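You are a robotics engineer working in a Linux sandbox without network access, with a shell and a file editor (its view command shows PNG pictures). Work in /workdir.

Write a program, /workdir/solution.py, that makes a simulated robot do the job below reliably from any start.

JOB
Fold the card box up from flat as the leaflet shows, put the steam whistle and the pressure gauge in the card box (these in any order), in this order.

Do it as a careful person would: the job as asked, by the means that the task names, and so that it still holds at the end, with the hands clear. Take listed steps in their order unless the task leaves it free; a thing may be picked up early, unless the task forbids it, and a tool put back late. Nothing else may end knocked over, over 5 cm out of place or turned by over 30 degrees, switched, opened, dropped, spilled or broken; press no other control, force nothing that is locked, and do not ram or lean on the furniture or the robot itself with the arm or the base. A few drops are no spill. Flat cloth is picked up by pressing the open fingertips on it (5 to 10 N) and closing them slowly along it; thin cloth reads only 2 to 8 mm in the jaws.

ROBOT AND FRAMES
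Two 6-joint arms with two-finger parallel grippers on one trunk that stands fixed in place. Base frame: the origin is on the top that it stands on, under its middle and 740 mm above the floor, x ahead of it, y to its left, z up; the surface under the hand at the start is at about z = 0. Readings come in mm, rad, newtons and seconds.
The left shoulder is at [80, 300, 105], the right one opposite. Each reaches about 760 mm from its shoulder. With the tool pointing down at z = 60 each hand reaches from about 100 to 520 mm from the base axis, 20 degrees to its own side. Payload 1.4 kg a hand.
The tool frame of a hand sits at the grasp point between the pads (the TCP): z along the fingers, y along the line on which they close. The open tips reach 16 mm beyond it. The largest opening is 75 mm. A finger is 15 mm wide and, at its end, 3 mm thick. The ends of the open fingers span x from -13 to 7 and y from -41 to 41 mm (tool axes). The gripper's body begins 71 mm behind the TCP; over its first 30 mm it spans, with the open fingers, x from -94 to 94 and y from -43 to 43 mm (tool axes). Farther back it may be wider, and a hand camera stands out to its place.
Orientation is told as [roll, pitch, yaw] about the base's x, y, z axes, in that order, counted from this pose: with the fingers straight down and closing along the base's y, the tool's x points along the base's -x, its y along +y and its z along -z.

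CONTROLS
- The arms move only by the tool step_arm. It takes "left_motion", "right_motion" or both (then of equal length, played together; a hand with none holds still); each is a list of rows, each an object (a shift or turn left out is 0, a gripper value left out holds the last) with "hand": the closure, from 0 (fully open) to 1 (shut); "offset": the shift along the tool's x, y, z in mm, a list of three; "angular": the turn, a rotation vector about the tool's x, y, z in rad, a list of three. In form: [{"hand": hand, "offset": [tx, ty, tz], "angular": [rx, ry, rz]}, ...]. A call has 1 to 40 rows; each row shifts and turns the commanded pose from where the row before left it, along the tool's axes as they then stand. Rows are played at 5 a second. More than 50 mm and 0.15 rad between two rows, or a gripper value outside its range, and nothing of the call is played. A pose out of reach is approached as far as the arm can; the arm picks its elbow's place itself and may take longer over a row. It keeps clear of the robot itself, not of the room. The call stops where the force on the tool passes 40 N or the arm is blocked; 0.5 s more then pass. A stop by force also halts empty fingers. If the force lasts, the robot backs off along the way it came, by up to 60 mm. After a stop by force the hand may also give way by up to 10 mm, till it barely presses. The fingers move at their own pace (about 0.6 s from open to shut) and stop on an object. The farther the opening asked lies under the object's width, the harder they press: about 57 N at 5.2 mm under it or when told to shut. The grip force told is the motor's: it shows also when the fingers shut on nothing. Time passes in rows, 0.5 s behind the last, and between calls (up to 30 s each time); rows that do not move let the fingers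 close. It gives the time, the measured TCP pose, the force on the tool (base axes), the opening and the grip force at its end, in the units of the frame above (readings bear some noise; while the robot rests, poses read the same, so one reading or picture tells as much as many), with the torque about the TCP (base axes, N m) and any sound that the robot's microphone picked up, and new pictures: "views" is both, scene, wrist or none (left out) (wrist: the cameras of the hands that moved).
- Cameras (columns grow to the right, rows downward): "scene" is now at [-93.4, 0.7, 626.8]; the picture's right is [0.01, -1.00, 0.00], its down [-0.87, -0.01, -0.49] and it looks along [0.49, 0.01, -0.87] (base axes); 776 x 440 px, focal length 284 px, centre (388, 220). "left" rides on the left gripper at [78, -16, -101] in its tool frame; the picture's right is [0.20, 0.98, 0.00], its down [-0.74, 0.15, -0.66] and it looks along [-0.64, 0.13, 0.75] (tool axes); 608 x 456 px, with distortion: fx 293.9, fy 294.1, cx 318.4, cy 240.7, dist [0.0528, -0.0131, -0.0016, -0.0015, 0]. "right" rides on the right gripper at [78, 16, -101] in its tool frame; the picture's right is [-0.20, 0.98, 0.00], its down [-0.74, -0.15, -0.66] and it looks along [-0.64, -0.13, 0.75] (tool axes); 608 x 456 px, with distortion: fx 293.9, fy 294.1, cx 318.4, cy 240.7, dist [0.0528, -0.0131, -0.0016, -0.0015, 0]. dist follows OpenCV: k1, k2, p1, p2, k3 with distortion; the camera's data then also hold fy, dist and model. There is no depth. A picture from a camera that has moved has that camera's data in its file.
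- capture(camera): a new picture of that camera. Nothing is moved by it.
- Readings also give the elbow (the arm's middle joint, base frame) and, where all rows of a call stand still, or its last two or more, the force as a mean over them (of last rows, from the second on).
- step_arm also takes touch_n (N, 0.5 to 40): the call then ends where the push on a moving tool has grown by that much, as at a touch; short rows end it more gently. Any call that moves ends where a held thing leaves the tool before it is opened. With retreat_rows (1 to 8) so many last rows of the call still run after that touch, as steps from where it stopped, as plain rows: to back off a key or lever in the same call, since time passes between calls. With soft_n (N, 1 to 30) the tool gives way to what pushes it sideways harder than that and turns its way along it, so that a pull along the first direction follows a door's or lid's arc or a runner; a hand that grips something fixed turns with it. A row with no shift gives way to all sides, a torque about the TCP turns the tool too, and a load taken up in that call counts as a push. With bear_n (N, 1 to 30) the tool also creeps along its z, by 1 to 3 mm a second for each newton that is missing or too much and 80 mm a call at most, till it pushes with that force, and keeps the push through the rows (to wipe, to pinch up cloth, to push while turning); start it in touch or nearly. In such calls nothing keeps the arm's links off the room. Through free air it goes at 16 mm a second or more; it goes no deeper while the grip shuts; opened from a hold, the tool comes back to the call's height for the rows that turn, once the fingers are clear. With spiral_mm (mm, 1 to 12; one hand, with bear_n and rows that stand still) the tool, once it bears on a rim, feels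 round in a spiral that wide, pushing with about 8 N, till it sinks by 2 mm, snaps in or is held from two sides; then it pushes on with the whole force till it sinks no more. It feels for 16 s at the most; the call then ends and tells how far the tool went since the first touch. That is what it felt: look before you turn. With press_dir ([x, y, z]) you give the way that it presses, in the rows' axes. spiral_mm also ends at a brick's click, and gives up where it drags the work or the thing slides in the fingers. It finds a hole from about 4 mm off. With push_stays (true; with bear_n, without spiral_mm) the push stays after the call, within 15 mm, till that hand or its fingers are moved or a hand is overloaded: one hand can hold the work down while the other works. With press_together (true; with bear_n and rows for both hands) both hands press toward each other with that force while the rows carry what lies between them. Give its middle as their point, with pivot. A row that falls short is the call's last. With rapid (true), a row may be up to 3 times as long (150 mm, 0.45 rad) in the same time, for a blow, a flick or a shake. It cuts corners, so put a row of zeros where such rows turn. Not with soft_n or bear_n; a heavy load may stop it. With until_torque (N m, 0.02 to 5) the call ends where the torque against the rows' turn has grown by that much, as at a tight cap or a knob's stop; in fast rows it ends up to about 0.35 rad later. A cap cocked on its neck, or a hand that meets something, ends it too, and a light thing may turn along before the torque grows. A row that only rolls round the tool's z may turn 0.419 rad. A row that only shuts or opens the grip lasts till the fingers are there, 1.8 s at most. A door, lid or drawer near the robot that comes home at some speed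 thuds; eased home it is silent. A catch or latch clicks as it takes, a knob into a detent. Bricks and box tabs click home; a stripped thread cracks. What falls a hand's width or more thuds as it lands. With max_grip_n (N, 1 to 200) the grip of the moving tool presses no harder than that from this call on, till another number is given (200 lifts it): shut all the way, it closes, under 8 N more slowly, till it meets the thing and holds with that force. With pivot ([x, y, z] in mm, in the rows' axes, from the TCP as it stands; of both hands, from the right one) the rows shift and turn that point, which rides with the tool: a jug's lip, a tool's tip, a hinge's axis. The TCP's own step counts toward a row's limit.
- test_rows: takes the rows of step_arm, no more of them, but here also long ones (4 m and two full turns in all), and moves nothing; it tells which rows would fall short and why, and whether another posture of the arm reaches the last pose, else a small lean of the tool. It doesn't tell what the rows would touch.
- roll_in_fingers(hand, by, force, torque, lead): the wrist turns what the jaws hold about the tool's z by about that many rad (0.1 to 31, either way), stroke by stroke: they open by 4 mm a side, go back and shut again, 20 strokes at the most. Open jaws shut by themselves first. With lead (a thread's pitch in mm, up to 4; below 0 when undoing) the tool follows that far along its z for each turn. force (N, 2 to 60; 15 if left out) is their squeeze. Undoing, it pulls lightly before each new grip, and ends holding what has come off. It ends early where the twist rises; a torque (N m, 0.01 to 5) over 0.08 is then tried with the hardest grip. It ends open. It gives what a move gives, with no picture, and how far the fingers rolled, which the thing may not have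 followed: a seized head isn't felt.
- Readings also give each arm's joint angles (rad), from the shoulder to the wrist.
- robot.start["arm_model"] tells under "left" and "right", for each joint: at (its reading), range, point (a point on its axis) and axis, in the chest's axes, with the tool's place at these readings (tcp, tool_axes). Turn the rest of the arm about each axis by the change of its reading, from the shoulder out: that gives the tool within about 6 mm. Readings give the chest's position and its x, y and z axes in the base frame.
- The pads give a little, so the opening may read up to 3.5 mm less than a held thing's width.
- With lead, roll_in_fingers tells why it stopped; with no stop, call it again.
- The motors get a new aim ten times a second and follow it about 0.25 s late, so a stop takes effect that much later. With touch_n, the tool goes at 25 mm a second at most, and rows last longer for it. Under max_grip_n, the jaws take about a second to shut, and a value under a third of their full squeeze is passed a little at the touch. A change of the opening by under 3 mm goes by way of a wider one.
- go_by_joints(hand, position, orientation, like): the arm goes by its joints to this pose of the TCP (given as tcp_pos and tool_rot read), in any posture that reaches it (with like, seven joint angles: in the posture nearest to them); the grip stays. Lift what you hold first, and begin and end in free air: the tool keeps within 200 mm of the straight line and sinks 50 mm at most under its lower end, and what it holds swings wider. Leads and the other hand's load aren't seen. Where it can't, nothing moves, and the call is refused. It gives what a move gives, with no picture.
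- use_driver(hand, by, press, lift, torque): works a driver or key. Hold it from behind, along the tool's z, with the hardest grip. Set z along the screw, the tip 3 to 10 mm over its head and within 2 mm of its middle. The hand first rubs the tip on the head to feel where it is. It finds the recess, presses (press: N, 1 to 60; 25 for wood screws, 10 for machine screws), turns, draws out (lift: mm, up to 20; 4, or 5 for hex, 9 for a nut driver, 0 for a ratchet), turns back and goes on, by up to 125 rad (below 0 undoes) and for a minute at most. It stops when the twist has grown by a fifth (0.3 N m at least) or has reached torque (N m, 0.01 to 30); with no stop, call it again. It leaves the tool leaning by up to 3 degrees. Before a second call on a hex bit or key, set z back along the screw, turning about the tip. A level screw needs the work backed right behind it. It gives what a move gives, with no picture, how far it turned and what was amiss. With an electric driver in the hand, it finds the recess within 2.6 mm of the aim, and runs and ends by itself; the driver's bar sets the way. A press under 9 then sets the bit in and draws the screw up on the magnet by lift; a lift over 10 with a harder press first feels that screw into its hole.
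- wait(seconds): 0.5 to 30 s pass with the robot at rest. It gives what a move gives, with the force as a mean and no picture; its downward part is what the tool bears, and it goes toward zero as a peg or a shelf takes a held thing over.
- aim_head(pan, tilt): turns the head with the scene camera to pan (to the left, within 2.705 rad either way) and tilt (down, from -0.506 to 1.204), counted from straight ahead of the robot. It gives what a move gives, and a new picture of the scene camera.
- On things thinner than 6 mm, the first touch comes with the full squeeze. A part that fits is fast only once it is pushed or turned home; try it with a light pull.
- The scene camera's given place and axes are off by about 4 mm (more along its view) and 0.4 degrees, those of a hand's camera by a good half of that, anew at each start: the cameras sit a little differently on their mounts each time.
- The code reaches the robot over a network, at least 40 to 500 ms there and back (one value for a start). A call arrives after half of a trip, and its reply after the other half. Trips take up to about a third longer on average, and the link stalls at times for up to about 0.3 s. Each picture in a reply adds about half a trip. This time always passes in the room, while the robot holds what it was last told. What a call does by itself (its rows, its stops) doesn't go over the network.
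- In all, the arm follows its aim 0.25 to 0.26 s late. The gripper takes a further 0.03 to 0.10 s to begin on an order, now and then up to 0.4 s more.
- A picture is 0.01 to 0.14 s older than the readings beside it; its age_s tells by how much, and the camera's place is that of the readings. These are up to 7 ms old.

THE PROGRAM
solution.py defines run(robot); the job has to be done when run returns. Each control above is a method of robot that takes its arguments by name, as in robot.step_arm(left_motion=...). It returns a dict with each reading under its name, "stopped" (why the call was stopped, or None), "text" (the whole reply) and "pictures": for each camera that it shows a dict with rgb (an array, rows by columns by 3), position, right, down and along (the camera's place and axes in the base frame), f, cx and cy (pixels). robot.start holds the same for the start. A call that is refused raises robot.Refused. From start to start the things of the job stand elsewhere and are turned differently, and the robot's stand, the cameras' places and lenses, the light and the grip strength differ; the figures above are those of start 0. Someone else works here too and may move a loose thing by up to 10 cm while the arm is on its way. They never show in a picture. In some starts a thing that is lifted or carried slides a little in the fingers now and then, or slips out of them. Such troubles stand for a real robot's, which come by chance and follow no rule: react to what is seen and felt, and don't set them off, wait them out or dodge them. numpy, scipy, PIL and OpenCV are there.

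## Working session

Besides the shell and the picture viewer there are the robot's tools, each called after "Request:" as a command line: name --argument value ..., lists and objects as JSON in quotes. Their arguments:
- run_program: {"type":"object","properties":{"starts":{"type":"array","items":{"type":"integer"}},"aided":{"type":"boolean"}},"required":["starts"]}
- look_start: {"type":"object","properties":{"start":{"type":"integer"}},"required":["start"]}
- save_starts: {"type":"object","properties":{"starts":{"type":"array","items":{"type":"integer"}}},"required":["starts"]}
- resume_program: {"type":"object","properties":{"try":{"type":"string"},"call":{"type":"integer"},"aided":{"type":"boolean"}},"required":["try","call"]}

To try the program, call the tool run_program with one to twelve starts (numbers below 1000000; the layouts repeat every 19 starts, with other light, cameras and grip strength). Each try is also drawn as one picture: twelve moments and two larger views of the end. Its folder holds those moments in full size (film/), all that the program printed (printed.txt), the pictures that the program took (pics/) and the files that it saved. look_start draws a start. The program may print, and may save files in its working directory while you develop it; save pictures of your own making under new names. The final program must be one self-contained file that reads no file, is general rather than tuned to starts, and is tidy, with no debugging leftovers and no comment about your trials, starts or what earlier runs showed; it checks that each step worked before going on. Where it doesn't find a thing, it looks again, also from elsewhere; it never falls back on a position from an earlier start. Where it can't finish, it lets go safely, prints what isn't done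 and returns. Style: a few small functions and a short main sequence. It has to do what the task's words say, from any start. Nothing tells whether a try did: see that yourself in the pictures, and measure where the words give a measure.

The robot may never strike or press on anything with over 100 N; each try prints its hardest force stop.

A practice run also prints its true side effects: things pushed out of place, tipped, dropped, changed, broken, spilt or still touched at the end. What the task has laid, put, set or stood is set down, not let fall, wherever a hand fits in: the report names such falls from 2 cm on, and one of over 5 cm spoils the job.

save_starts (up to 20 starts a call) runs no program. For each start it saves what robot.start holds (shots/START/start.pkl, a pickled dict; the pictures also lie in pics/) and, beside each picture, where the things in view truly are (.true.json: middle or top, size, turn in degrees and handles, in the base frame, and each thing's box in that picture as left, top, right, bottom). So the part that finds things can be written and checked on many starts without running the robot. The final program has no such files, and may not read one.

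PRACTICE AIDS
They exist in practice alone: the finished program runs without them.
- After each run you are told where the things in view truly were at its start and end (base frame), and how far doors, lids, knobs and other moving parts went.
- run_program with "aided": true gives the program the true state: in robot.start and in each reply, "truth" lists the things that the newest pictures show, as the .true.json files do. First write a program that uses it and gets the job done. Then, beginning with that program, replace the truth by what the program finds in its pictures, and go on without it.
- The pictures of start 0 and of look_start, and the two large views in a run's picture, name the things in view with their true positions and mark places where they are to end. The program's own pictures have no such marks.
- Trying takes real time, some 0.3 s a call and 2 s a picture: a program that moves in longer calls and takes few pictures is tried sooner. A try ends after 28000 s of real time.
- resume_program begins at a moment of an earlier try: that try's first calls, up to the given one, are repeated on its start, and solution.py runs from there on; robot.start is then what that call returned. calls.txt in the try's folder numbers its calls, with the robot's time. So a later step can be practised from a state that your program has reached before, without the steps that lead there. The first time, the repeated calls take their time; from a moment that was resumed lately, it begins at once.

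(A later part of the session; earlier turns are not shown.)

```bash
cd /workdir; ls; wc -l src/*.py; cat dev/mk.sh; cat src/a_geom.py src/b_arm.py
```

```text
__pycache__
dev
pics
runs
shots
solution.py
src
start0
   86 src/a_geom.py
  117 src/b_arm.py
  119 src/c_card.py
  259 src/d_world.py
  129 src/d_world2.py
  235 src/e_move.py
  450 src/f_fold.py
  286 src/g_things.py
 1681 total
# usage: mk.sh [extra dev file]
cd /workdir; cat src/[a-y]_*.py dev/dbg2.py ${1:+dev/$1.py} > solution.py; python3 -m py_compile solution.py; python3 -m pyflakes solution.py 2>/dev/null | head
import contextlib
import functools
import re

import cv2
import numpy as np
from scipy.spatial.transform import Rotation

# Lengths are in mm and forces in N. Angles are in rad, except fold angles and
# hand attitudes, which are in degrees.
LEFT, RIGHT = 1, -1
NAME = {LEFT: "left", RIGHT: "right"}
UP = np.array([0.0, 0.0, 1.0])
TOOL_DOWN = np.diag([-1.0, 1.0, -1.0])


class Trouble(Exception):
    """A step that could not be brought to its end."""


class Moved(Trouble):
    """Something was found, but not where the step needs it."""


def vec(*values):
    return np.array(values, float)


def turn(vector):
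    return cv2.Rodrigues(np.asarray(vector, float))[0]


def turn_vector(matrix):
    return Rotation.from_matrix(matrix).as_rotvec()


def attitude(yaw, pitch=0.0, roll=0.0):
    """Tool axes: yaw is where the fingers' sloping side points, pitch leans the tips that way."""
    return Rotation.from_euler("xyz", [roll, -pitch, yaw], degrees=True).as_matrix() @ TOOL_DOWN


def heading_of(tool):
    return np.degrees(np.arctan2(-tool[1, 0], -tool[0, 0]))


def wrap(angle, period=2 * np.pi):
    return (angle + period / 2) % period - period / 2


class Camera:
    """A picture and the place that it was taken from."""

    def __init__(self, picture, position=None, axes=None):
        self.picture = picture
        self.rgb = picture["rgb"]
        self.position = np.array(picture["position"], float) if position is None else position
        self.axes = np.array([picture[k] for k in ("right", "down", "along")], float) if axes is None else axes
        self.focal = vec(picture["f"], picture.get("fy", picture["f"]))
        self.centre = vec(picture["cx"], picture["cy"])
        self.dist = np.array(picture.get("dist", [0] * 5), float)

    def project(self, points):
        local = (np.asarray(points, float) - self.position) @ self.axes.T
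        depth = np.maximum(local[..., 2], 1.0)
        x, y = local[..., 0] / depth, local[..., 1] / depth
        k1, k2, p1, p2 = self.dist[:4]
        r2 = np.minimum(x * x + y * y, 2.5)
        gain = 1 + k1 * r2 + k2 * r2 * r2
        bent = np.stack([x * gain + 2 * p1 * x * y + p2 * (r2 + 2 * x * x),
                         y * gain + 2 * p2 * x * y + p1 * (r2 + 2 * y * y)], -1)
        return np.where(local[..., 2:] > 5, np.clip(bent, -9, 9) * self.focal + self.centre, -1e4)

    def rays(self, pixels):
        ideal = (np.asarray(pixels, float).reshape(-1, 1, 2) - self.centre) / self.focal
        ideal = cv2.undistortPoints(ideal, np.eye(3), self.dist).reshape(-1, 2)
        return np.c_[ideal, np.ones(len(ideal))] @ self.axes

    def on_plane(self, pixels, height):
        rays = self.rays(pixels)
        return self.position + rays * ((height - self.position[2]) / np.minimum(rays[:, 2:], -1e-3))

    def inside(self, pixels, margin=4):
        size = np.array(self.rgb.shape[1::-1])
        return ((pixels > margin) & (pixels < size - 1 - margin)).all(-1)


# ---------------------------------------------------------------- arms

JOINTS = [0, 1, 3, 4, 5, 6]
STIFFNESS = vec(80, 80, 80, 10, 10, 10) * 1000      # N mm per rad
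FRICTION_LAG = np.radians([0.25, 0.58, 0.54, 0.33, 0.48, 0.43])
OPENING = 75.0
TIP = vec(0, 0, 16)                                 # middle of the fingertips' end, tool axes


class Arm:
    """Kinematics of one arm, with what it reads and what it was last told."""

    def __init__(self, start, side):
        self.side, self.name = side, NAME[side]
        model = start["arm_model"][self.name]
        chest, origin = np.array(start["chest axes"]).T, np.array(start["chest position"])
        self.home = np.array(model["at"])[JOINTS]
        self.range = np.array(model["range"])[JOINTS]
        self.points = np.array(model["point"])[JOINTS] @ chest.T + origin
        axes = np.array(model["axis"])[JOINTS] @ chest.T
        self.axes = axes / np.linalg.norm(axes, axis=1, keepdims=True)
        self.tcp = chest @ model["tcp"] + origin
        self.tool = Rotation.from_matrix(chest @ np.array(model["tool_axes"]).T).as_matrix()
        self.aim, self.meant = self.home.copy(), self.home.copy()
        self.lag, self.trim = np.zeros(6), np.zeros(6)
        self.gap, self.load, self.adrift = OPENING, np.zeros((2, 3)), False
        self.read(start)
        (tcp, tool), camera = self.chain(self.joints)[:2], Camera(start["pictures"][self.name])
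        self.mount, self.mount_checked = ((camera.position - tcp) @ tool, camera.axes @ tool), False

    def chain(self, joints):
        """TCP, tool axes, and a point and the axis of every joint."""
        rotation, shift, points, axes = np.eye(3), np.zeros(3), [], []
        for point, axis, angle in zip(self.points, self.axes, joints - self.home):
            points.append(rotation @ point + shift)
            axes.append(rotation @ axis)
            step = turn(axis * angle)
            shift = shift + rotation @ (point - step @ point)
            rotation = rotation @ step
        return rotation @ self.tcp + shift, rotation @ self.tool, np.array(points), np.array(axes)

    def tip(self, joints):
        tcp, tool = self.chain(joints)[:2]
        return tcp + tool @ TIP, tool

    def solve(self, tip, tool, joints, limits):
        """Joint angles for a pose of the fingertips, and the miss. At a joint's limit the tool's attitude yields."""
        for _ in range(30):
            tcp, now, points, axes = self.chain(joints)
            here = tcp + now @ TIP
            error = np.r_[tip - here, turn_vector(tool @ now.T)]
            jacobian, free = np.r_[np.cross(axes, here - points).T, axes.T], np.ones(6, bool)
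            for weight in (vec(1, 1, 1, 100, 100, 100), vec(1, 1, 1, 30, 30, 30)):
                scaled = jacobian * free * weight[:, None]
                step = np.linalg.solve(scaled.T @ scaled + 9 * np.eye(6), scaled.T @ (error * weight))
                free &= np.where(step > 0, joints < limits[:, 1], joints > limits[:, 0])
                if free.all():
                    break
            if np.abs(step).max() < 2e-4:
                break
            joints = np.clip(joints + step * min(1, 0.4 / np.abs(step).max()), *limits.T)
        return joints, np.linalg.norm(error * vec(1, 1, 1, 30, 30, 30))

    def give(self, joints, force, torque=(0, 0, 0)):
        """How far the soft joints must be led for the fingertips to push with a force."""
        tcp, tool, points, axes = self.chain(joints)
        return (np.cross(axes, tcp + tool @ TIP - points) @ force + axes @ torque) / STIFFNESS

    def read(self, reply):
        self.joints = np.array(reply[self.name + "_joint angles"])[JOINTS]
        self.width = reply[self.name + "_width"]
        self.force = np.array(reply[self.name + "_force"])  #DEBUG

    def lead(self, joints, force, torque):
        """The aim that brings the joints, against their friction and softness, to these angles under this load."""
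        step = joints - self.meant
        self.lag = np.clip(self.lag + 3 * step, -FRICTION_LAG, FRICTION_LAG)
        self.trim = self.trim * np.exp(-np.abs(step).max() / 0.3)
        self.meant, self.load = joints, np.array([force, torque])
        return np.clip(joints + self.lag + self.trim + self.give(joints, force, torque), *(self.range + (0.02, -0.02)).T)

    def let_be(self):
        """After a call that was cut short, take the aim from the readings."""
        self.meant, self.aim, self.adrift = self.joints.copy(), self.joints.copy(), True
        self.lag, self.trim, self.load = np.zeros(6), np.zeros(6), np.zeros((2, 3))

    def rows_needed(self, aim):
        (p0, r0), (p1, r1) = self.chain(self.aim)[:2], self.chain(aim)[:2]
        return 1 + int(max(np.linalg.norm(p1 - p0) / 45, np.linalg.norm(turn_vector(r0.T @ r1)) / 0.14))

    def row_to(self, aim, gap):
        (p0, r0), (p1, r1) = self.chain(self.aim)[:2], self.chain(aim)[:2]
        self.aim, self.gap = aim, gap
        return {"offset": (r0.T @ (p1 - p0)).tolist(), "angular": turn_vector(r0.T @ r1).tolist(),
                "hand": float(np.clip(1 - gap / OPENING, 0, 1))}


def finger_rims(width):
    """Points along the long edges of both fingers, in tool axes."""
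    sections = np.array([(-72, -94, 27), (-42, -52, 17), (-20, -32, 8), (14, -4, 3)])
    return np.array([(x, side * (width / 2 + y), z) for z in np.arange(14, -72, -2) for side in (1, -1)
                     for x in (7, np.interp(z, *sections.T[:2])) for y in (0, np.interp(z, *sections.T[::2]))])


def hand_hulls(width):
    """Convex pieces of a hand in tool axes, the two fingers' first."""
    hulls = []
    for sections in ([(14, -4, 3), (-20, -32, 8)], [(-20, -32, 8), (-42, -52, 17), (-72, -94, 27)]):
        for side in (1, -1):
            hulls.append([(x, side * (width / 2 + y), z) for z, back, thick in sections
                          for x in (7, back) for y in (0, thick)])
    hulls.append([(x, y, z) for x in (8, -96) for y in (-50, 50) for z in (-70, -106)])
    hulls.append([(x, y, z) for x in (-12, -78) for y in (-32, 32) for z in (-106, -225)])
    hulls.append([(x, y, z) for x in (0, 108) for y in (-30, 30) for z in (-96, -132)])
    return [np.array(hull, float) for hull in hulls]
```

```bash
cd /workdir; cat src/e_move.py
```

```text
# ---------------------------------------------------------------- moving

class Pose:
    """Where the fingertips go, how the hand is turned, its opening, and the force that it applies."""

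    def __init__(self, tip, tool, gap=0.0, force=(0, 0, 0), torque=(0, 0, 0)):
        self.tip, self.tool, self.gap, self.force, self.torque = vec(*tip), tool, gap, vec(*force), vec(*torque)

    def moved(self, shift=(0, 0, 0), **changes):
        return Pose(**{**vars(self), "tip": self.tip + shift, **changes})

    def within(self, rotation, origin):
        return Pose(origin + rotation @ self.tip, rotation @ self.tool, self.gap,
                    rotation @ self.force, rotation @ self.torque)

    def toward(self, other, share):
        def between(name):
            return getattr(self, name) * (1 - share) + getattr(other, name) * share

        return Pose(between("tip"), self.tool @ turn(share * turn_vector(self.tool.T @ other.tool)),
                    other.gap, between("force"), between("torque"))


class Cell:
    """The robot, moved in true poses: what the arms misread, their friction and their softness are allowed for."""

    def __init__(self, robot):
        self.robot = robot
        self.arms = {side: Arm(robot.start, side) for side in NAME}
        self.world, self.table, self.things = World(self.arms), Table(), (whistle(), gauge())
        self.work_place = vec(262, 0, 0)      # x, y and yaw of the box where both arms reach all its creases
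        self.holder = self.carrier = None     # the hand that holds the box down, and the one that carries a thing
        self.clicks, self.pressed = 0, False  # what was heard and felt of the end wall in work
        self.shapes = []                      # the folds that the flap in work may have sprung to
        self.reply = robot.start  #DEBUG

    def take(self, reply):
        self.reply = reply  #DEBUG
        self.clicks += str(reply.get("heard")).count("click")
        for arm in self.arms.values():
            before = arm.joints
            arm.read(reply)
            moved = np.abs(arm.joints - before)
            self.world.doubt(SLACK[arm.side], np.minimum(moved, np.radians(0.2)) + 0.025 * moved)
        return reply

    def slack(self, side):
        return self.world.state[SLACK[side]]

    def meant(self, side):
        arm = self.arms[side]
        return Pose(*arm.tip(arm.meant + self.slack(side)), arm.gap, *arm.load)

    def actual(self, side):
        arm = self.arms[side]
        return Pose(*arm.tip(arm.joints + self.slack(side)), arm.width, *arm.load)

    def at_box(self, pose):
        return pose.within(*self.world.frame())

    def to_box(self, pose):
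        rotation, origin = self.world.frame()
        return pose.within(rotation.T, -rotation.T @ origin)

    def reach(self, side, poses, joints=None):
        """The joint readings along poses, and the worst miss."""
        arm, slack = self.arms[side], self.slack(side)
        limits = arm.range + slack[:, None] + (0.04, -0.04)
        path, worst = [arm.meant if joints is None else joints], 0.0
        for pose in poses:
            joints, miss = arm.solve(pose.tip, pose.tool, path[-1] + slack, limits)
            path.append(joints - slack)
            worst = max(worst, miss)
        return path[1:], worst

    def move(self, paths, step=25.0, rest=1, loosely=False, **options):
        """Lead one or both hands through their poses (base frame), by about step mm a row."""
        paths = {side: [self.meant(side)] + (path if isinstance(path, list) else [path]) for side, path in paths.items()}
        poses = {side: [] for side in paths}
        for leg in range(1, max(len(path) for path in paths.values()) + rest):
            legs = {side: (path[min(leg - 1, len(path) - 1)], path[min(leg, len(path) - 1)]) for side, path in paths.items()}
            count = max(max(np.linalg.norm(b.tip - a.tip) / step, np.linalg.norm(b.force - a.force) / 4,
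                            np.linalg.norm(turn_vector(a.tool.T @ b.tool)) / min(0.12, step / 100), 1)
                        for a, b in legs.values())
            count = int(np.ceil(count - 1e-6))
            for side, (a, b) in legs.items():
                poses[side] += [a.toward(b, (i + 1) / count) for i in range(count)]
        reached = {side: self.reach(side, poses[side]) for side in paths}
        for side, (_, miss) in reached.items():
            if miss > 6 and not loosely:
                raise Trouble(f"a pose is out of the {NAME[side]} arm's reach")
        self.play({side: [(self.arms[side].lead(joints, pose.force, pose.torque), pose.gap)
                                 for joints, pose in zip(reached[side][0], poses[side])] for side in paths},
                  loosely, **options)

    def go(self, side, poses, **options):
        """Lead one hand through poses given in the box's frame."""
        self.move({side: [self.at_box(pose) for pose in (poses if isinstance(poses, list) else [poses])]}, **options)

    def play(self, aims, loosely, restarts=8, **options):
        """Send (joint aim, opening) lists as rows. Card that springs in the fingers ends a call, and the rest is sent anew."""
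        rows, steps = {side: [] for side in aims}, []
        for step, both in enumerate(zip(*aims.values())):
            count = max(self.arms[side].rows_needed(aim) for side, (aim, _) in zip(aims, both))
            steps += [step] * count
            for side, (aim, gap) in zip(aims, both):
                arm = self.arms[side]
                rows[side] += [arm.row_to(part, gap) for part in np.linspace(arm.aim, aim, count + 1)[1:]]
        for first in range(0, len(steps), 40):
            motions = {NAME[side] + "_motion": some[first:first + 40] for side, some in rows.items()}
            reply = self.take(self.robot.step_arm(**motions, views="none", **options))
            why = reply["stopped"] or next((key for key in reply if "out of reach" in key), "")
            sprung = re.search(r"row (\d+).*held thing", why)
            if sprung and restarts and not self.carrier:
                note(self, why[:40], *aims)
                aims = {side: aims.get(side, [(arm.aim, arm.gap)] * (steps[-1] + 1))[steps[first + int(sprung[1]) - 1]:]
                        for side, arm in self.arms.items()}
                for arm in self.arms.values():
                    arm.aim, arm.adrift = arm.joints.copy(), True
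                return self.play(aims, loosely, restarts - 1, **options)
            if why:
                note(self, "STOP " + why[:70], *aims)
                for arm in self.arms.values():
                    arm.let_be()
                if loosely:
                    return
                raise Trouble(why)

    def anchor(self, side):
        """In free air, make the robot's commanded pose the arm's aim again."""
        arm = self.arms[side]
        tcp, tool = arm.chain(arm.aim)[:2]
        with contextlib.suppress(self.robot.Refused):
            self.take(self.robot.go_by_joints(
                hand=arm.name, position=tcp.tolist(), like=np.insert(arm.aim, 2, 0).tolist(),
                orientation=Rotation.from_matrix(tool @ TOOL_DOWN).as_euler("xyz").tolist()))
            arm.adrift = False

    def withdraw(self, side, height=80.0, opening=OPENING):
        """Let go and draw the hand up and out of the work."""
        arm, here = self.arms[side], self.actual(side)
        if here.tip[2] < height - 15:
            opened = arm.width > 1
            upright = Pose(here.tip + UP, attitude(heading_of(here.tool), 10) if opened else here.tool, arm.width + 3 * opened)
            loose = upright.moved(gap=opening * opened)
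            self.move({side: [upright, loose, loose, loose.moved((height - here.tip[2]) * UP)]}, step=15, loosely=True, max_grip_n=200)
        if arm.adrift:
            self.anchor(side)
        if side == self.holder:
            self.holder = None

    def route(self, side, goal, height, early_height=None):
        """Poses that bring a hand over the table to a goal, around its shoulder and turned the way its wrist allows."""
        start, shoulder = self.meant(side), self.arms[side].points[0] * (1, 1, 0)

        def bearing(pose):
            azimuth = np.degrees(np.arctan2(*(pose.tip - shoulder)[1::-1]))
            return np.radians(azimuth + wrap(heading_of(pose.tool) - azimuth, 360))

        swing, path = bearing(goal) - bearing(start), []
        keep_off = min(200, *(np.hypot(*(pose.tip - shoulder)[:2]) for pose in (start, goal)))
        for share in np.linspace(0, 1, 7):
            pose = start.toward(goal.moved(tool=turn(-UP * swing) @ goal.tool), share)
            out = (pose.tip - shoulder) * (1, 1, 0)
            least = np.interp(np.hypot(*(goal.tip - pose.tip)[:2]), (220, 280), (height, early_height or height))
            tip = shoulder + out * max(1, keep_off / np.linalg.norm(out)) + UP * max(pose.tip[2], least)
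            path.append(Pose(tip, turn(UP * swing * share) @ pose.tool, goal.gap if share else start.gap))
        return path + [goal]

    def travel(self, goals, height=90.0, early_height=None, step=40.0, loosely=False):
        self.move({side: self.route(side, goal, height, early_height) for side, goal in goals.items()}, step, 1, loosely)

    def settle(self, side, tolerance=0.8, tries=3):
        """Work off what friction has left of a move through free air."""
        arm = self.arms[side]
        for _ in range(tries):
            if np.linalg.norm(arm.tip(arm.meant)[0] - arm.tip(arm.joints)[0]) < tolerance:
                break
            error = (arm.meant - arm.joints) * (np.abs(arm.meant - arm.joints) > 0.0012)
            onward = error * arm.lag > 0
            lag = np.where(error == 0, arm.lag, np.sign(error) * FRICTION_LAG)
            arm.trim = arm.trim + error * np.where(onward & (lag == arm.lag), 1, 0.5)
            arm.lag = lag
            self.move({side: self.meant(side)}, rest=1)

    def view(self, side=None):
        """A new picture from a hand's camera, or from the head's."""
        name, arm = NAME.get(side, "scene"), self.arms.get(side)
        picture = self.robot.capture(camera=name)["pictures"][name]
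        if arm and not arm.mount_checked and arm.width > 65:
            arm.mount_checked = correct_mount(arm, picture)
        return View(self.world, picture, arm)

    def find_box(self, views, outcomes=({},)):
        """Search the whole table, in the last of the views, for the box as it is folded now."""
        frames = panel_frames({**dict(zip(HINGES, self.world.state[FOLDS])), **outcomes[0]})
        box = Thing("card box", [(hull, WARM) for hull in panel_hulls(frames)])
        score, place = locate(box, views[-1].camera, sort_colours(views[-1]), Table(), vec(320, 0), vec(240, 400),
                              self.world.state[2] + np.radians(np.arange(-90, 90, 10)))
        note(self, f"find_box {score:.2f} {place.round(2)}")
        if score > 0.3:
            self.world.assume(BOX, place, vec(8, 8, 0.05))
        return score > 0.3 and self.world.update(views, outcomes)

    def look(self, *sides, outcomes=({},)):
        """Bring the estimate of the box up to date from the named hands' cameras (None: the head's)."""
        views, before = [self.view(side) for side in sides], self.world.state[:2].copy()
        if not self.world.update(views, outcomes):
            views += [] if sides[-1] is None else [self.view()]
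            outcomes = [outcomes[0], *self.shapes]
            if not (self.world.update(views, outcomes) or self.find_box(views, outcomes)):
                raise Trouble("the box cannot be made out")
        if np.linalg.norm(self.world.state[:2] - before) > 30:
            raise Moved("the box has moved")

    def find(self, thing, views, reach=None, least=0.5):
        """Bring a thing's place up to date, within reach of the last one or anywhere. Tells whether it was seen."""
        near, card, found = reach is not None, panel_hulls(self.world.panels()), []
        middle, reach = (thing.place, reach) if near else (vec(330, 0), vec(250, 570))
        others = [hull for other in self.things if near and other is not thing and other.place is not None for hull in other.hulls()]
        for view in views:
            layers = sort_colours(view, card, others, 4.5 if near or min(map(self.world.fold, ENDS)) > 45 else 25)
            found.append((*locate(thing, view.camera, layers, self.table, middle, reach, np.radians(np.arange(0, 360, 10))), view, layers))
        score, place, view, layers = max(found, key=lambda result: result[0])
        if near:
            unturned = locate(thing, view.camera, layers, self.table, place, 6, middle[2:])
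            place = unturned[1] if unturned[0] > score - 0.015 else place
        note(self, f"find {thing.name[-5:]} {[round(f[0], 2) for f in found]} {place[:2].round()} {np.degrees(place[2]):.0f}")
        if score > least:
            thing.place = place
            if view.arm:
                fit_height(thing, view.camera, layers, self.table)
        return score > least
```

```bash
cd /workdir; cat src/f_fold.py
```

```text
# ---------------------------------------------------------------- folding
# Poses are given in the box's frame. Every stroke gives the folds that it expects to have left.

INNER, OUTER = -1, 1             # the two fingers, as they stand to a crease
END_SHAPES = [(0, 0, 0), (0, 7, 7), (18, 7, 10), (35, 8, 13), (52, 30, 40), (52, 50, 66), (90, 80, 100)]


def set_after(bend):
    """The angle that a crease springs back to."""
    return max(0.0, 0.6 * (bend - 15))


def end_folds(side, angles):
    return {(part, side): angle for part, angle in zip(("outer", "top", "inner"), angles)}


def park(cell, *sides):
    for side in sides:
        cell.withdraw(side)
        cell.travel({side: Pose((300, 290 * side, 110), attitude(-30 * side, 10), cell.arms[side].gap)}, loosely=True)


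def holding(side, along):
    """Shut fingers on the floor, leaning away from the other hand."""
    return Pose((-6, side * along, THICK), attitude(0, 10, -20 * side))


def slide(cell):
    """Press both hands on the card and slide it toward the work place, turning it by 35 degrees at most."""
    here, target = cell.world.state[BOX].copy(), cell.work_place
    swing = np.clip(target[2] - here[2], -0.6, 0.6)
    middle, back = vec(np.clip(target[0] + 10 - here[0], -25, 25), 0, THICK), turn(-UP * (here[2] + swing / 2))

    def hands(place, height=0.0, press=0.0):
        frame = turn(UP * place[2]), vec(*place[:2], height)
        if max(map(cell.world.fold, EARS)) > 30:
            poses = {side: holding(side, 45).within(*frame) for side in NAME}
        else:
            poses = {side: Pose(frame[0] @ back @ (middle + (0, 98 * side, 0)) + frame[1], attitude(-80 * side, 22)) for side in NAME}
        return {side: pose.moved(force=-press * UP) for side, pose in poses.items()}

    def lead(stages, **options):
        cell.move({side: [stage[side] for stage in stages] for side in NAME}, **options)

    cell.travel(hands(here, 80), 80)
    cell.look(LEFT, RIGHT, None)
    lead([hands(cell.world.state[BOX], 15)])
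    cell.look(LEFT, RIGHT)
    here = cell.world.state[BOX].copy()
    there = vec(*target[:2], here[2] + swing)
    lead([hands(here), hands(here, 0, 7)], step=6, rest=0)
    cell.world.state[BOX] = there
    cell.world.doubt(BOX, vec(8, 8, 0.05))
    lead([hands(place, 0, 7) for place in np.linspace(here, there, 5)], step=12)
    ahead, way = hands(there, 0, 7), {side: hands(there)[side].tip - hands(here)[side].tip for side in NAME}
    goal = {side: hands(there)[side].tip + way[side] * min(1, 7 / (np.linalg.norm(way[side]) + 0.1)) for side in NAME}
    for _ in range(4):
        short = {side: (goal[side] - cell.actual(side).tip) * (1, 1, 0) for side in NAME}
        if max(np.linalg.norm(rest) for rest in short.values()) < 2.5:
            break
        ahead = {side: ahead[side].moved(short[side]) for side in NAME}
        lead([ahead], step=8)
    lead([hands(there, 0, 5), hands(there), hands(there, 80)], step=20)
    cell.look(LEFT, RIGHT, None)
    note(cell, "free slid")


def misplaced(cell, tolerance):
    return (np.abs(cell.world.state[BOX] - cell.work_place) > tolerance).any()


def put_in_place(cell):
    for _ in range(6):
        if not misplaced(cell, (10, 25, 0.07)):
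            break
        try:
            slide(cell)
        except Trouble:
            note(cell, "trouble")
            recover(cell, RIGHT)
    park(cell, LEFT, RIGHT)


def hold_down(cell, side):
    """Press the floor on the table with one hand."""
    spot = holding(side, 45 if cell.world.fold(("outer", side)) > 25 else 55)
    cell.travel({side: cell.at_box(spot.moved(vec(0, 20 * side, 80)))}, 83)
    cell.look(side)
    cell.go(side, [spot.moved(10 * UP), spot, spot.moved(force=-21 * UP)], step=12)
    cell.holder = side


def recover(cell, side):
    """Take both hands off the box and see how it stands."""
    cell.withdraw(side)
    cell.withdraw(-side)
    cell.world.doubt(BOX, vec(10, 10, 0.05))
    try:
        cell.look(LEFT, RIGHT, None, outcomes=[{}, *cell.shapes])
    except Trouble:
        note(cell, "trouble")
        park(cell, side, -side)
        with contextlib.suppress(Trouble):
            cell.look(LEFT, RIGHT, None, outcomes=[{}, *cell.shapes])
    note(cell, "free recovered")


def work(cell, side, aim, done, stroke, shapes, tries=4, held=True):
    """Repeat a hand's stroke till its aim is seen to be reached, the other hand holding the box."""
    cell.shapes = shapes
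    for _ in range(tries):
        if done():
            break
        try:
            if misplaced(cell, (40, 50, 0.2)):
                park(cell, side, -side)
                put_in_place(cell)
            if held and cell.holder != -side:
                park(cell, *([-side, side] if cell.holder == side else []))
                hold_down(cell, -side)
            expected = stroke()
            cell.world.doubt(BOX, vec(3, 3, 0.025) * (1 if held else 2))
            cell.look(side, None, outcomes=[expected, *shapes])
            note(cell, "free " + aim[:12])
        except Trouble:
            note(cell, "trouble")
            recover(cell, side)
    cell.shapes = []
    if not done():
        raise Trouble(f"{aim} would not fold")


class Crease:
    """A level crease of the box, and poses of a hand whose fingers close across it."""

    def __init__(self, side, point, out, heading, flap, clear):
        self.side, self.point, self.out, self.heading = side, vec(*point), vec(*out), heading
        self.flap, self.clear = flap, clear

    def pose(self, inset, lean, span, pitch, press=0.0, gap=None):
        """The inner finger's tip on the card inside the crease, the tips leaning outward by lean and span apart."""
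        tool = turn(np.cross(self.out, UP) * np.radians(lean)) @ attitude(self.heading, np.interp(lean, (0, 40), (min(pitch, 6), pitch)))
        offset = (self.out * np.cos(np.radians(lean)) + UP * np.sin(np.radians(lean))) * span / 2
        return Pose(self.point - inset * self.out + offset, tool, span if gap is None else gap, -press * UP, np.cross(offset, press * UP))


def take_edge(cell, crease, angle, pitch, inset, span):
    """Come down across a crease and shut the fingers till the outer one has the flap's edge."""
    side, wide = crease.side, crease.pose(inset, -3, span + 9, pitch)
    cell.go(side, [wide.moved(crease.clear * UP), wide.moved(14 * UP)])
    cell.look(side)
    cell.go(side, wide.moved(4 * UP), step=5)
    cell.settle(side)
    if angle < 15:
        cell.look(side)
    cell.go(side, [wide, wide.moved(force=-12 * UP), crease.pose(inset, -3, span, pitch, 12, 0)], step=4, rest=6, max_grip_n=3)


def fork(cell, crease, angle, lean, pitch, inset):
    """One finger holds the card down inside a crease; the other takes the flap's edge and rolls it up.

    A flap that already stands steeply slides in between the fingers and is laid over further.
    Gives the angle that the flap was bent to.
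    """
    side, arm = crease.side, cell.arms[crease.side]
    press, grip = (28, 16) if angle < 15 else (18, 12)
    span = inset + crease.flap * np.cos(np.radians(angle + 3)) + THICK / 2 * np.sin(np.radians(angle))

    def pose(lean, span, press=0.0, gap=None, inset=inset):
        return crease.pose(inset, lean, span, pitch, press, gap)

    take_edge(cell, crease, angle, pitch, inset, span)
    firm = pose(-3, arm.width, press, 0)
    cell.go(side, firm.moved(torque=firm.torque / 3), max_grip_n=6, rest=0)
    cell.go(side, firm.moved(torque=firm.torque / 3), max_grip_n=grip, rest=2)
    for parts in np.array_split(np.linspace(-3, lean, 5)[1:], 1 if angle < 15 else 4):
        slid, held = np.clip((span - arm.width - 15) / 3, 0, 6), arm.width
        cell.go(side, [pose(part, held - 1 - (part - parts[0]) / 7, np.interp(part, (15, 40), (press, 12)), 0, inset - slid)
                       for part in parts], step=14, rest=0, max_grip_n=grip)
    note(cell, f"rolled {lean}", side)
    if angle < 20 and arm.width < span - 20:
        cell.withdraw(side, crease.clear + 10, arm.width + 20)
        return angle
    for part in (lean, lean + 6):
        pinched = pose(part, max(arm.width - 4, 3), 10, 0, 4 if arm.width < 25 else inset)
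        if angle < 20 or arm.width > (38 if part == lean else 25) or cell.reach(side, [cell.at_box(pinched)])[1] > 2:
            break
        cell.go(side, pinched, step=6, rest=1, max_grip_n=22)
        lean = part
    held = arm.width
    if held < 25:
        cell.go(side, [pose(part, held, 8, 0, 4) for part in (lean - 15, lean - 30, 0)]
                + [pose(0, 30, 0, None, 8), pose(0, 40, 0, None, 12).moved(65 * UP)], step=15, max_grip_n=10)
        return 90 + lean - 1.2 * held
    cell.go(side, [pose(lean, span, 10) for span in np.arange(held + 4, held + 18, 4)]
            + [pose(lean, held + 16), pose(lean / 2, 70).moved(20 * UP), pose(0, 70).moved(crease.clear * UP)], step=15)
    return angle + 1.2 * (lean + 3)


def come_over(cell, side, pose):
    """Bring a hand to a pose above the box, clear of its flaps, unless it is about there."""
    here = cell.to_box(cell.meant(side))
    if np.hypot(*(here.tip - pose.tip)[:2]) > 40 or abs(wrap(heading_of(here.tool) - heading_of(pose.tool), 360)) > 30:
        cell.travel({side: cell.at_box(pose)}, pose.tip[2])


def raise_wall(cell, wall):
    hinge, angle = ("wall", wall), cell.world.fold(("wall", wall))
    crease = Crease(RIGHT, (wall * HALF_WIDTH, 0, THICK), (wall, 0, 0), 90, WALL_EDGE - HALF_WIDTH, 45)
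    come_over(cell, RIGHT, crease.pose(0, 0, 70, 10).moved(72 * UP))
    bend = fork(cell, crease, angle, 30 if angle < 3 else 40, 6 if wall == FAR else 25, 13 if angle < 15 else 10)
    return {hinge: max(angle, set_after(bend))}


def lift_end(cell, side):
    """Bend the tip of an end flap off the table, so that a finger can get under it."""
    middle, hinges = (TOP_CREASE + INNER_CREASE) / 2, (("top", side), ("inner", side))
    crease = Crease(side, (0, side * middle, THICK), (0, side, 0), 0, INNER_EDGE - middle, 62)
    come_over(cell, side, crease.pose(-20, 0, 70, 10).moved(87 * UP))
    bend = fork(cell, crease, sum(map(cell.world.fold, hinges)), 34, 5, 9)
    return {hinge: max(cell.world.fold(hinge), bend / 8) for hinge in hinges}


def against(frame, panel, point, tool, way):
    """The pose in which shut fingers that come along a way just touch a panel's outer face near a point of it."""
    rotation, origin = frame
    tip, rim = rotation @ point + origin, (finger_rims(0) - TIP) @ tool.T
    for _ in range(3):
        local = (tip + rim - origin) @ rotation
        local = local[beyond(SHAPE[panel][3], local) < 1]
        if len(local):
            tip = tip - way * local[:, 2].max() / (way @ rotation[:, 2])
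    return Pose(tip, tool)


def behind_wall(wall, side, angle, back=0.0, push=0.0):
    """The shut fingers on a long wall's outer face."""
    hinge = "wall", wall
    frame = panel_frames({hinge: angle})[hinge]
    way = frame[0][:, 2]
    tool = turn(np.radians([0, wall * np.interp(angle, (70, 130), (20, 0)), 0])) @ attitude(-90 * side, 12)
    point = vec(wall * (HALF_WIDTH + np.interp(angle, (50, 90, 135), (36, 32, 38))), 62 * side, 0)
    return against(frame, hinge, point, tool, way).moved(-back * way, force=push * way)


def lay_down(cell, wall, side):
    """Press a long wall over on the floor, so that it springs back to upright."""
    hinge = "wall", wall
    cell.travel({side: cell.at_box(behind_wall(wall, side, cell.world.fold(hinge), 12).moved(50 * UP))}, 70)
    cell.look(side)
    start = cell.world.fold(hinge)
    cell.go(side, behind_wall(wall, side, start, 12), step=15, rest=0)
    cell.go(side, [behind_wall(wall, side, angle, 0, np.interp(angle, (70, 132), (0, 7))) for angle in np.linspace(start, 132, 6)], step=6)
    fix = np.zeros(3)
    for reached, angle, push in ((135, 142, 12), (142, 150, 18), (150, 158, 26)):
        fix[:2] += 0.6 * (behind_wall(wall, side, reached).tip - cell.to_box(cell.actual(side)).tip)[:2]
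        cell.go(side, behind_wall(wall, side, angle, 0, push).moved(fix), step=4, rest=2)
    note(cell, "laid", side)
    clear = behind_wall(wall, side, 85, 10)
    cell.go(side, [behind_wall(wall, side, angle, 0, push) for angle, push in ((145, 10), (130, 6), (115, 3), (100, 0), (85, 0))]
            + [clear, clear.moved(50 * UP)], step=10)
    return {hinge: 88, **{("ear", wall, end): -30 for end in NAME}}


def straighten(cell, wall, side):
    """Nudge a long wall that has sagged outward back to upright."""
    hinge = "wall", wall
    start = min(cell.world.fold(hinge), 85)
    clear = behind_wall(wall, side, start, 12)
    cell.go(side, [Pose((0, 170 * side, 125), attitude(-45 * side, 10)), clear.moved(55 * UP)])
    cell.look(side)
    cell.go(side, clear, step=15, rest=0)
    cell.go(side, [behind_wall(wall, side, start), behind_wall(wall, side, 97, 0, 2)], step=5, rest=3)
    cell.go(side, [clear, clear.moved(55 * UP)], step=15)
    cell.look(side, outcomes=[{hinge: 89}])
    note(cell, "free straight")


def fold_ear(cell, hinge, bend=163.0):
    """Sweep an ear inward with the shut fingers, past the angle that it is to keep."""
    _, wall, side = hinge

    def behind(angle, back=0.0):
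        frame = panel_frames({("wall", wall): cell.world.fold(("wall", wall)), hinge: angle})[hinge]
        way = frame[0][:, 2] * (1, 1, 0) / np.linalg.norm(frame[0][:2, 2])
        point = vec(wall * (HALF_WIDTH + 13), side * (EAR_CREASE + np.interp(angle, (-30, 0, 45, 100), (36, 42, 42, 37))), 0)
        heading = side * (np.clip(105 - angle, 0, 45) if wall == NEAR else np.interp(angle, (15, 90, 120), (-75, 0, 35)))
        tilt = np.interp(angle, (40, 90, 140), (-8, -2, 5) if wall == NEAR else (4, -10, -33))
        tool = turn(np.radians([-12 * side * np.clip(angle / 40, 0, 1), tilt, 0])) @ attitude(heading)
        return against(frame, hinge, point, tool, way).moved(-back * way, force=way * np.interp(angle, (110, 160), (0, 1)))

    cell.go(side, behind(cell.world.fold(hinge), 14).moved(55 * UP))
    cell.look(side)
    start, rest = cell.world.fold(hinge), set_after(bend) - 3
    cell.go(side, [behind(start, 14).moved(45 * UP), behind(start, 14)], step=15, rest=0)
    cell.go(side, [behind(angle) for angle in np.linspace(start, bend, 14)], step=9, rest=3)
    clear = behind(rest, 6).moved(55 * UP)
    cell.go(side, [behind(angle) for angle in np.arange(bend, rest, -15)] + [behind(rest, 6), clear], step=12, rest=0)
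    cell.go(side, clear.moved(vec(45 * (wall == NEAR), 0, 5)))
    return {hinge: rest}


def at_end(side, out, height, lean, span, press=0.0, push=0.0, gap=None, finger=OUTER):
    """One fingertip at a distance out from an end's crease, the tips leaning toward the box."""
    across = vec(0, side * np.cos(np.radians(lean)), -np.sin(np.radians(lean)))
    tip = vec(np.interp(out, (0, 100), (-8, 12)), side * (HALF_LENGTH + out), height) - finger * across * span / 2
    return Pose(tip, attitude(0, 0, -side * lean), span if gap is None else gap, (0, -side * push, -press))


def raise_end(cell, side):
    """Slide the lower finger under an end flap and swing the flap up."""
    def pose(out, height, lean=50, press=0.0):
        return at_end(side, out, height, lean, 36, press)

    cell.go(side, [Pose((0, 200 * side, 80), attitude(0, 10), 36), pose(115, 55, 20), pose(115, 20)])
    cell.look(side)
    cell.go(side, [pose(112, 2), pose(112, 2, press=3)], step=6)
    cell.go(side, pose(92, 2, press=2), step=5)
    cell.go(side, [pose(88, 14), pose(80, 36), pose(64, 60), pose(40, 78, 45), pose(8, 86, 40), pose(-14, 80, 40), pose(-30, 68, 40)], step=12)
    cell.go(side, [pose(-10, 80, 40), pose(20, 76, 45), pose(50, 62), pose(85, 45), pose(115, 40)], step=20)
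    return end_folds(side, (35, 8, 13))


def roll_over(cell, side):
    """Stand the outer wall up with one finger and roll the inner wall over it and down with the other."""
    pose = functools.partial(at_end, side)
    push = 5 if cell.world.fold(("top", side)) + cell.world.fold(("inner", side)) > 60 else 1
    cell.go(side, [Pose((10, 200 * side, 125), attitude(0, 10)), pose(125, 50, 52, 28)])
    cell.look(side)
    cell.go(side, [pose(125, 22, 52, 28), pose(85, 22, 52, 28), pose(54, 36, 54, 40), pose(20, 36, 54, 52)], step=15, rest=0, max_grip_n=200)
    cell.go(side, pose(2, 33, 45, 46, 2, push), step=8, rest=2)
    cell.go(side, [pose(2, 27, 27, 44, 5, push), pose(2, 23, 11, 37, 5, 1)], step=8)
    note(cell, "over", side)
    cell.go(side, pose(2, 9, 0, 35, 2), step=6)
    note(cell, "low", side)
    cell.go(side, [pose(2, 8, -1, 28), pose(2, 9, -2, 22), pose(2, 11, -3, 16)], step=8, rest=2)


def tuck(cell, side):
    """Pinch the double wall and drag the inner one down, then wipe it down with one finger, till its tabs click."""
    shift = np.zeros(3)

    def pinch(height, press=0.0):
        return at_end(side, 2, height, -5, 10, press, gap=0).moved(shift)

    def inner(out, height, press=0.0, push=0.0):
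        return at_end(side, out, height, -4, 18, press, -push, finger=INNER).moved(shift)

    for grip, press, wipe in ((10, 24, 12), (0, 0, 14), (13, 28, 12), (0, 0, 16)):
        cell.go(side, pinch(13), step=8, rest=6, max_grip_n=22)
        note(cell, "seat", side)
        shift[1] = cell.to_box(cell.actual(side)).tip[1] - side * EAR_CREASE
        if grip and not cell.clicks:
            cell.go(side, pinch(12, 2), rest=3, max_grip_n=grip)
            cell.go(side, pinch(4, press), step=4, rest=3, max_grip_n=grip)
            note(cell, f"drag {grip}", side)
            cell.go(side, pinch(max(cell.actual(side).tip[2], 6)), rest=2, max_grip_n=grip)
        if not cell.clicks:
            cell.go(side, [inner(-10, 10), inner(-10, 19), inner(-8, 19, 0, wipe), inner(-8, 6, wipe, wipe)], step=4, rest=2, max_grip_n=200)
            note(cell, f"wipe {wipe}", side)
            cell.go(side, [inner(-10, 7), inner(-10, 14)], step=6)
        if cell.clicks:
            break
    poses = (2, 12, 0, 10, 0, 0, cell.arms[side].gap), (8, 12, 0, 22), (14, 12, 0, 36), (28, 14, 10, 62), (34, 80, 10, 70)
    cell.go(side, [at_end(side, *pose).moved(shift) for pose in poses], step=10, max_grip_n=200)


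def press_home(cell, side):
    """Press down on the top of a standing double wall, over its inner crease. Tells whether the wall was felt there."""
    for along in (87, 90, 84):
        spot = Pose((-8, side * along, 52), attitude(-25 * side))
        cell.go(side, [spot.moved(30 * UP, gap=cell.arms[side].gap), spot.moved(15 * UP)], step=15, rest=3)
        cell.look(side)
        cell.go(side, spot.moved(6 * UP), step=10)
        cell.settle(side)
        cell.go(side, spot.moved(force=-8 * UP), step=4, rest=2)
        spot.tip[2] = cell.actual(side).tip[2]
        note(cell, "top", side)
        if spot.tip[2] > 45:
            cell.go(side, spot.moved(force=-29 * UP), step=4, rest=3)
        note(cell, "home", side)
        felt = cell.actual(side).tip[2] > 42
        cell.go(side, [spot, spot.moved(35 * UP)], step=10)
        if felt:
            return True
    return False


def close_end(cell, side):
    """Roll an end's inner wall in, unless it stands there already, and press it home."""
    if cell.world.fold(("outer", side)) < 82 or cell.pressed:
        for wall in (NEAR, FAR):
            if cell.world.fold(("wall", wall)) < 88.5:
                straighten(cell, wall, side)
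        cell.clicks, cell.pressed = 0, False
        roll_over(cell, side)
        tuck(cell, side)
        if not cell.clicks:
            return end_folds(side, END_SHAPES[-2])
        cell.world.expect(end_folds(side, END_SHAPES[-1]))
    cell.pressed = press_home(cell, side)
    return end_folds(side, (90, 90, 90))


def stand_walls(cell):
    fold, side = cell.world.fold, RIGHT
    for wall in (FAR, NEAR):
        hinge = "wall", wall
        work(cell, side, "a long wall", lambda: fold(hinge) > 45, lambda: raise_wall(cell, wall),
             [{hinge: angle} for angle in range(0, 90, 17)], 14, held=False)
    park(cell, side)
    put_in_place(cell)
    for wall in (FAR, NEAR):
        hinge = "wall", wall
        work(cell, side, "a long wall", lambda: fold(hinge) > 76, lambda: lay_down(cell, wall, side),
             [{hinge: angle, **{("ear", wall, end): ears for end in NAME}} for angle, ears in ((50, 0), (70, 0), (70, -25), (85, -10))])


def ready_end(cell, side):
    """Lift an end flap's tip and fold the two ears of that end in."""
    fold = cell.world.fold
    work(cell, side, "an end flap", lambda: fold(("top", side)) + fold(("inner", side)) > 7, lambda: lift_end(cell, side),
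         [end_folds(side, shape) for shape in END_SHAPES[:3]], 8)
    for wall in (NEAR, FAR):
        hinge = "ear", wall, side
        work(cell, side, "an ear", lambda: fold(hinge) > 72, lambda: fold_ear(cell, hinge),
             [{hinge: angle} for angle in (-35, -5, 25, 55, 85)])


def finish_end(cell, side):
    fold, shapes = cell.world.fold, [end_folds(side, shape) for shape in END_SHAPES]
    cell.clicks, cell.pressed = 0, False
    work(cell, side, "an end wall", lambda: fold(("outer", side)) > 22, lambda: raise_end(cell, side), shapes)
    work(cell, side, "an inner wall", lambda: cell.clicks and cell.pressed and fold(("outer", side)) > 82,
         lambda: close_end(cell, side), shapes, 7)


def fold_box(cell):
    put_in_place(cell)
    stand_walls(cell)
    mark(cell, "walls")
    for side in (RIGHT, LEFT):
        ready_end(cell, side)
    mark(cell, "ears")
    for side in (LEFT, RIGHT):
        finish_end(cell, side)
    park(cell, RIGHT, LEFT)
    mark(cell, "folded")
```

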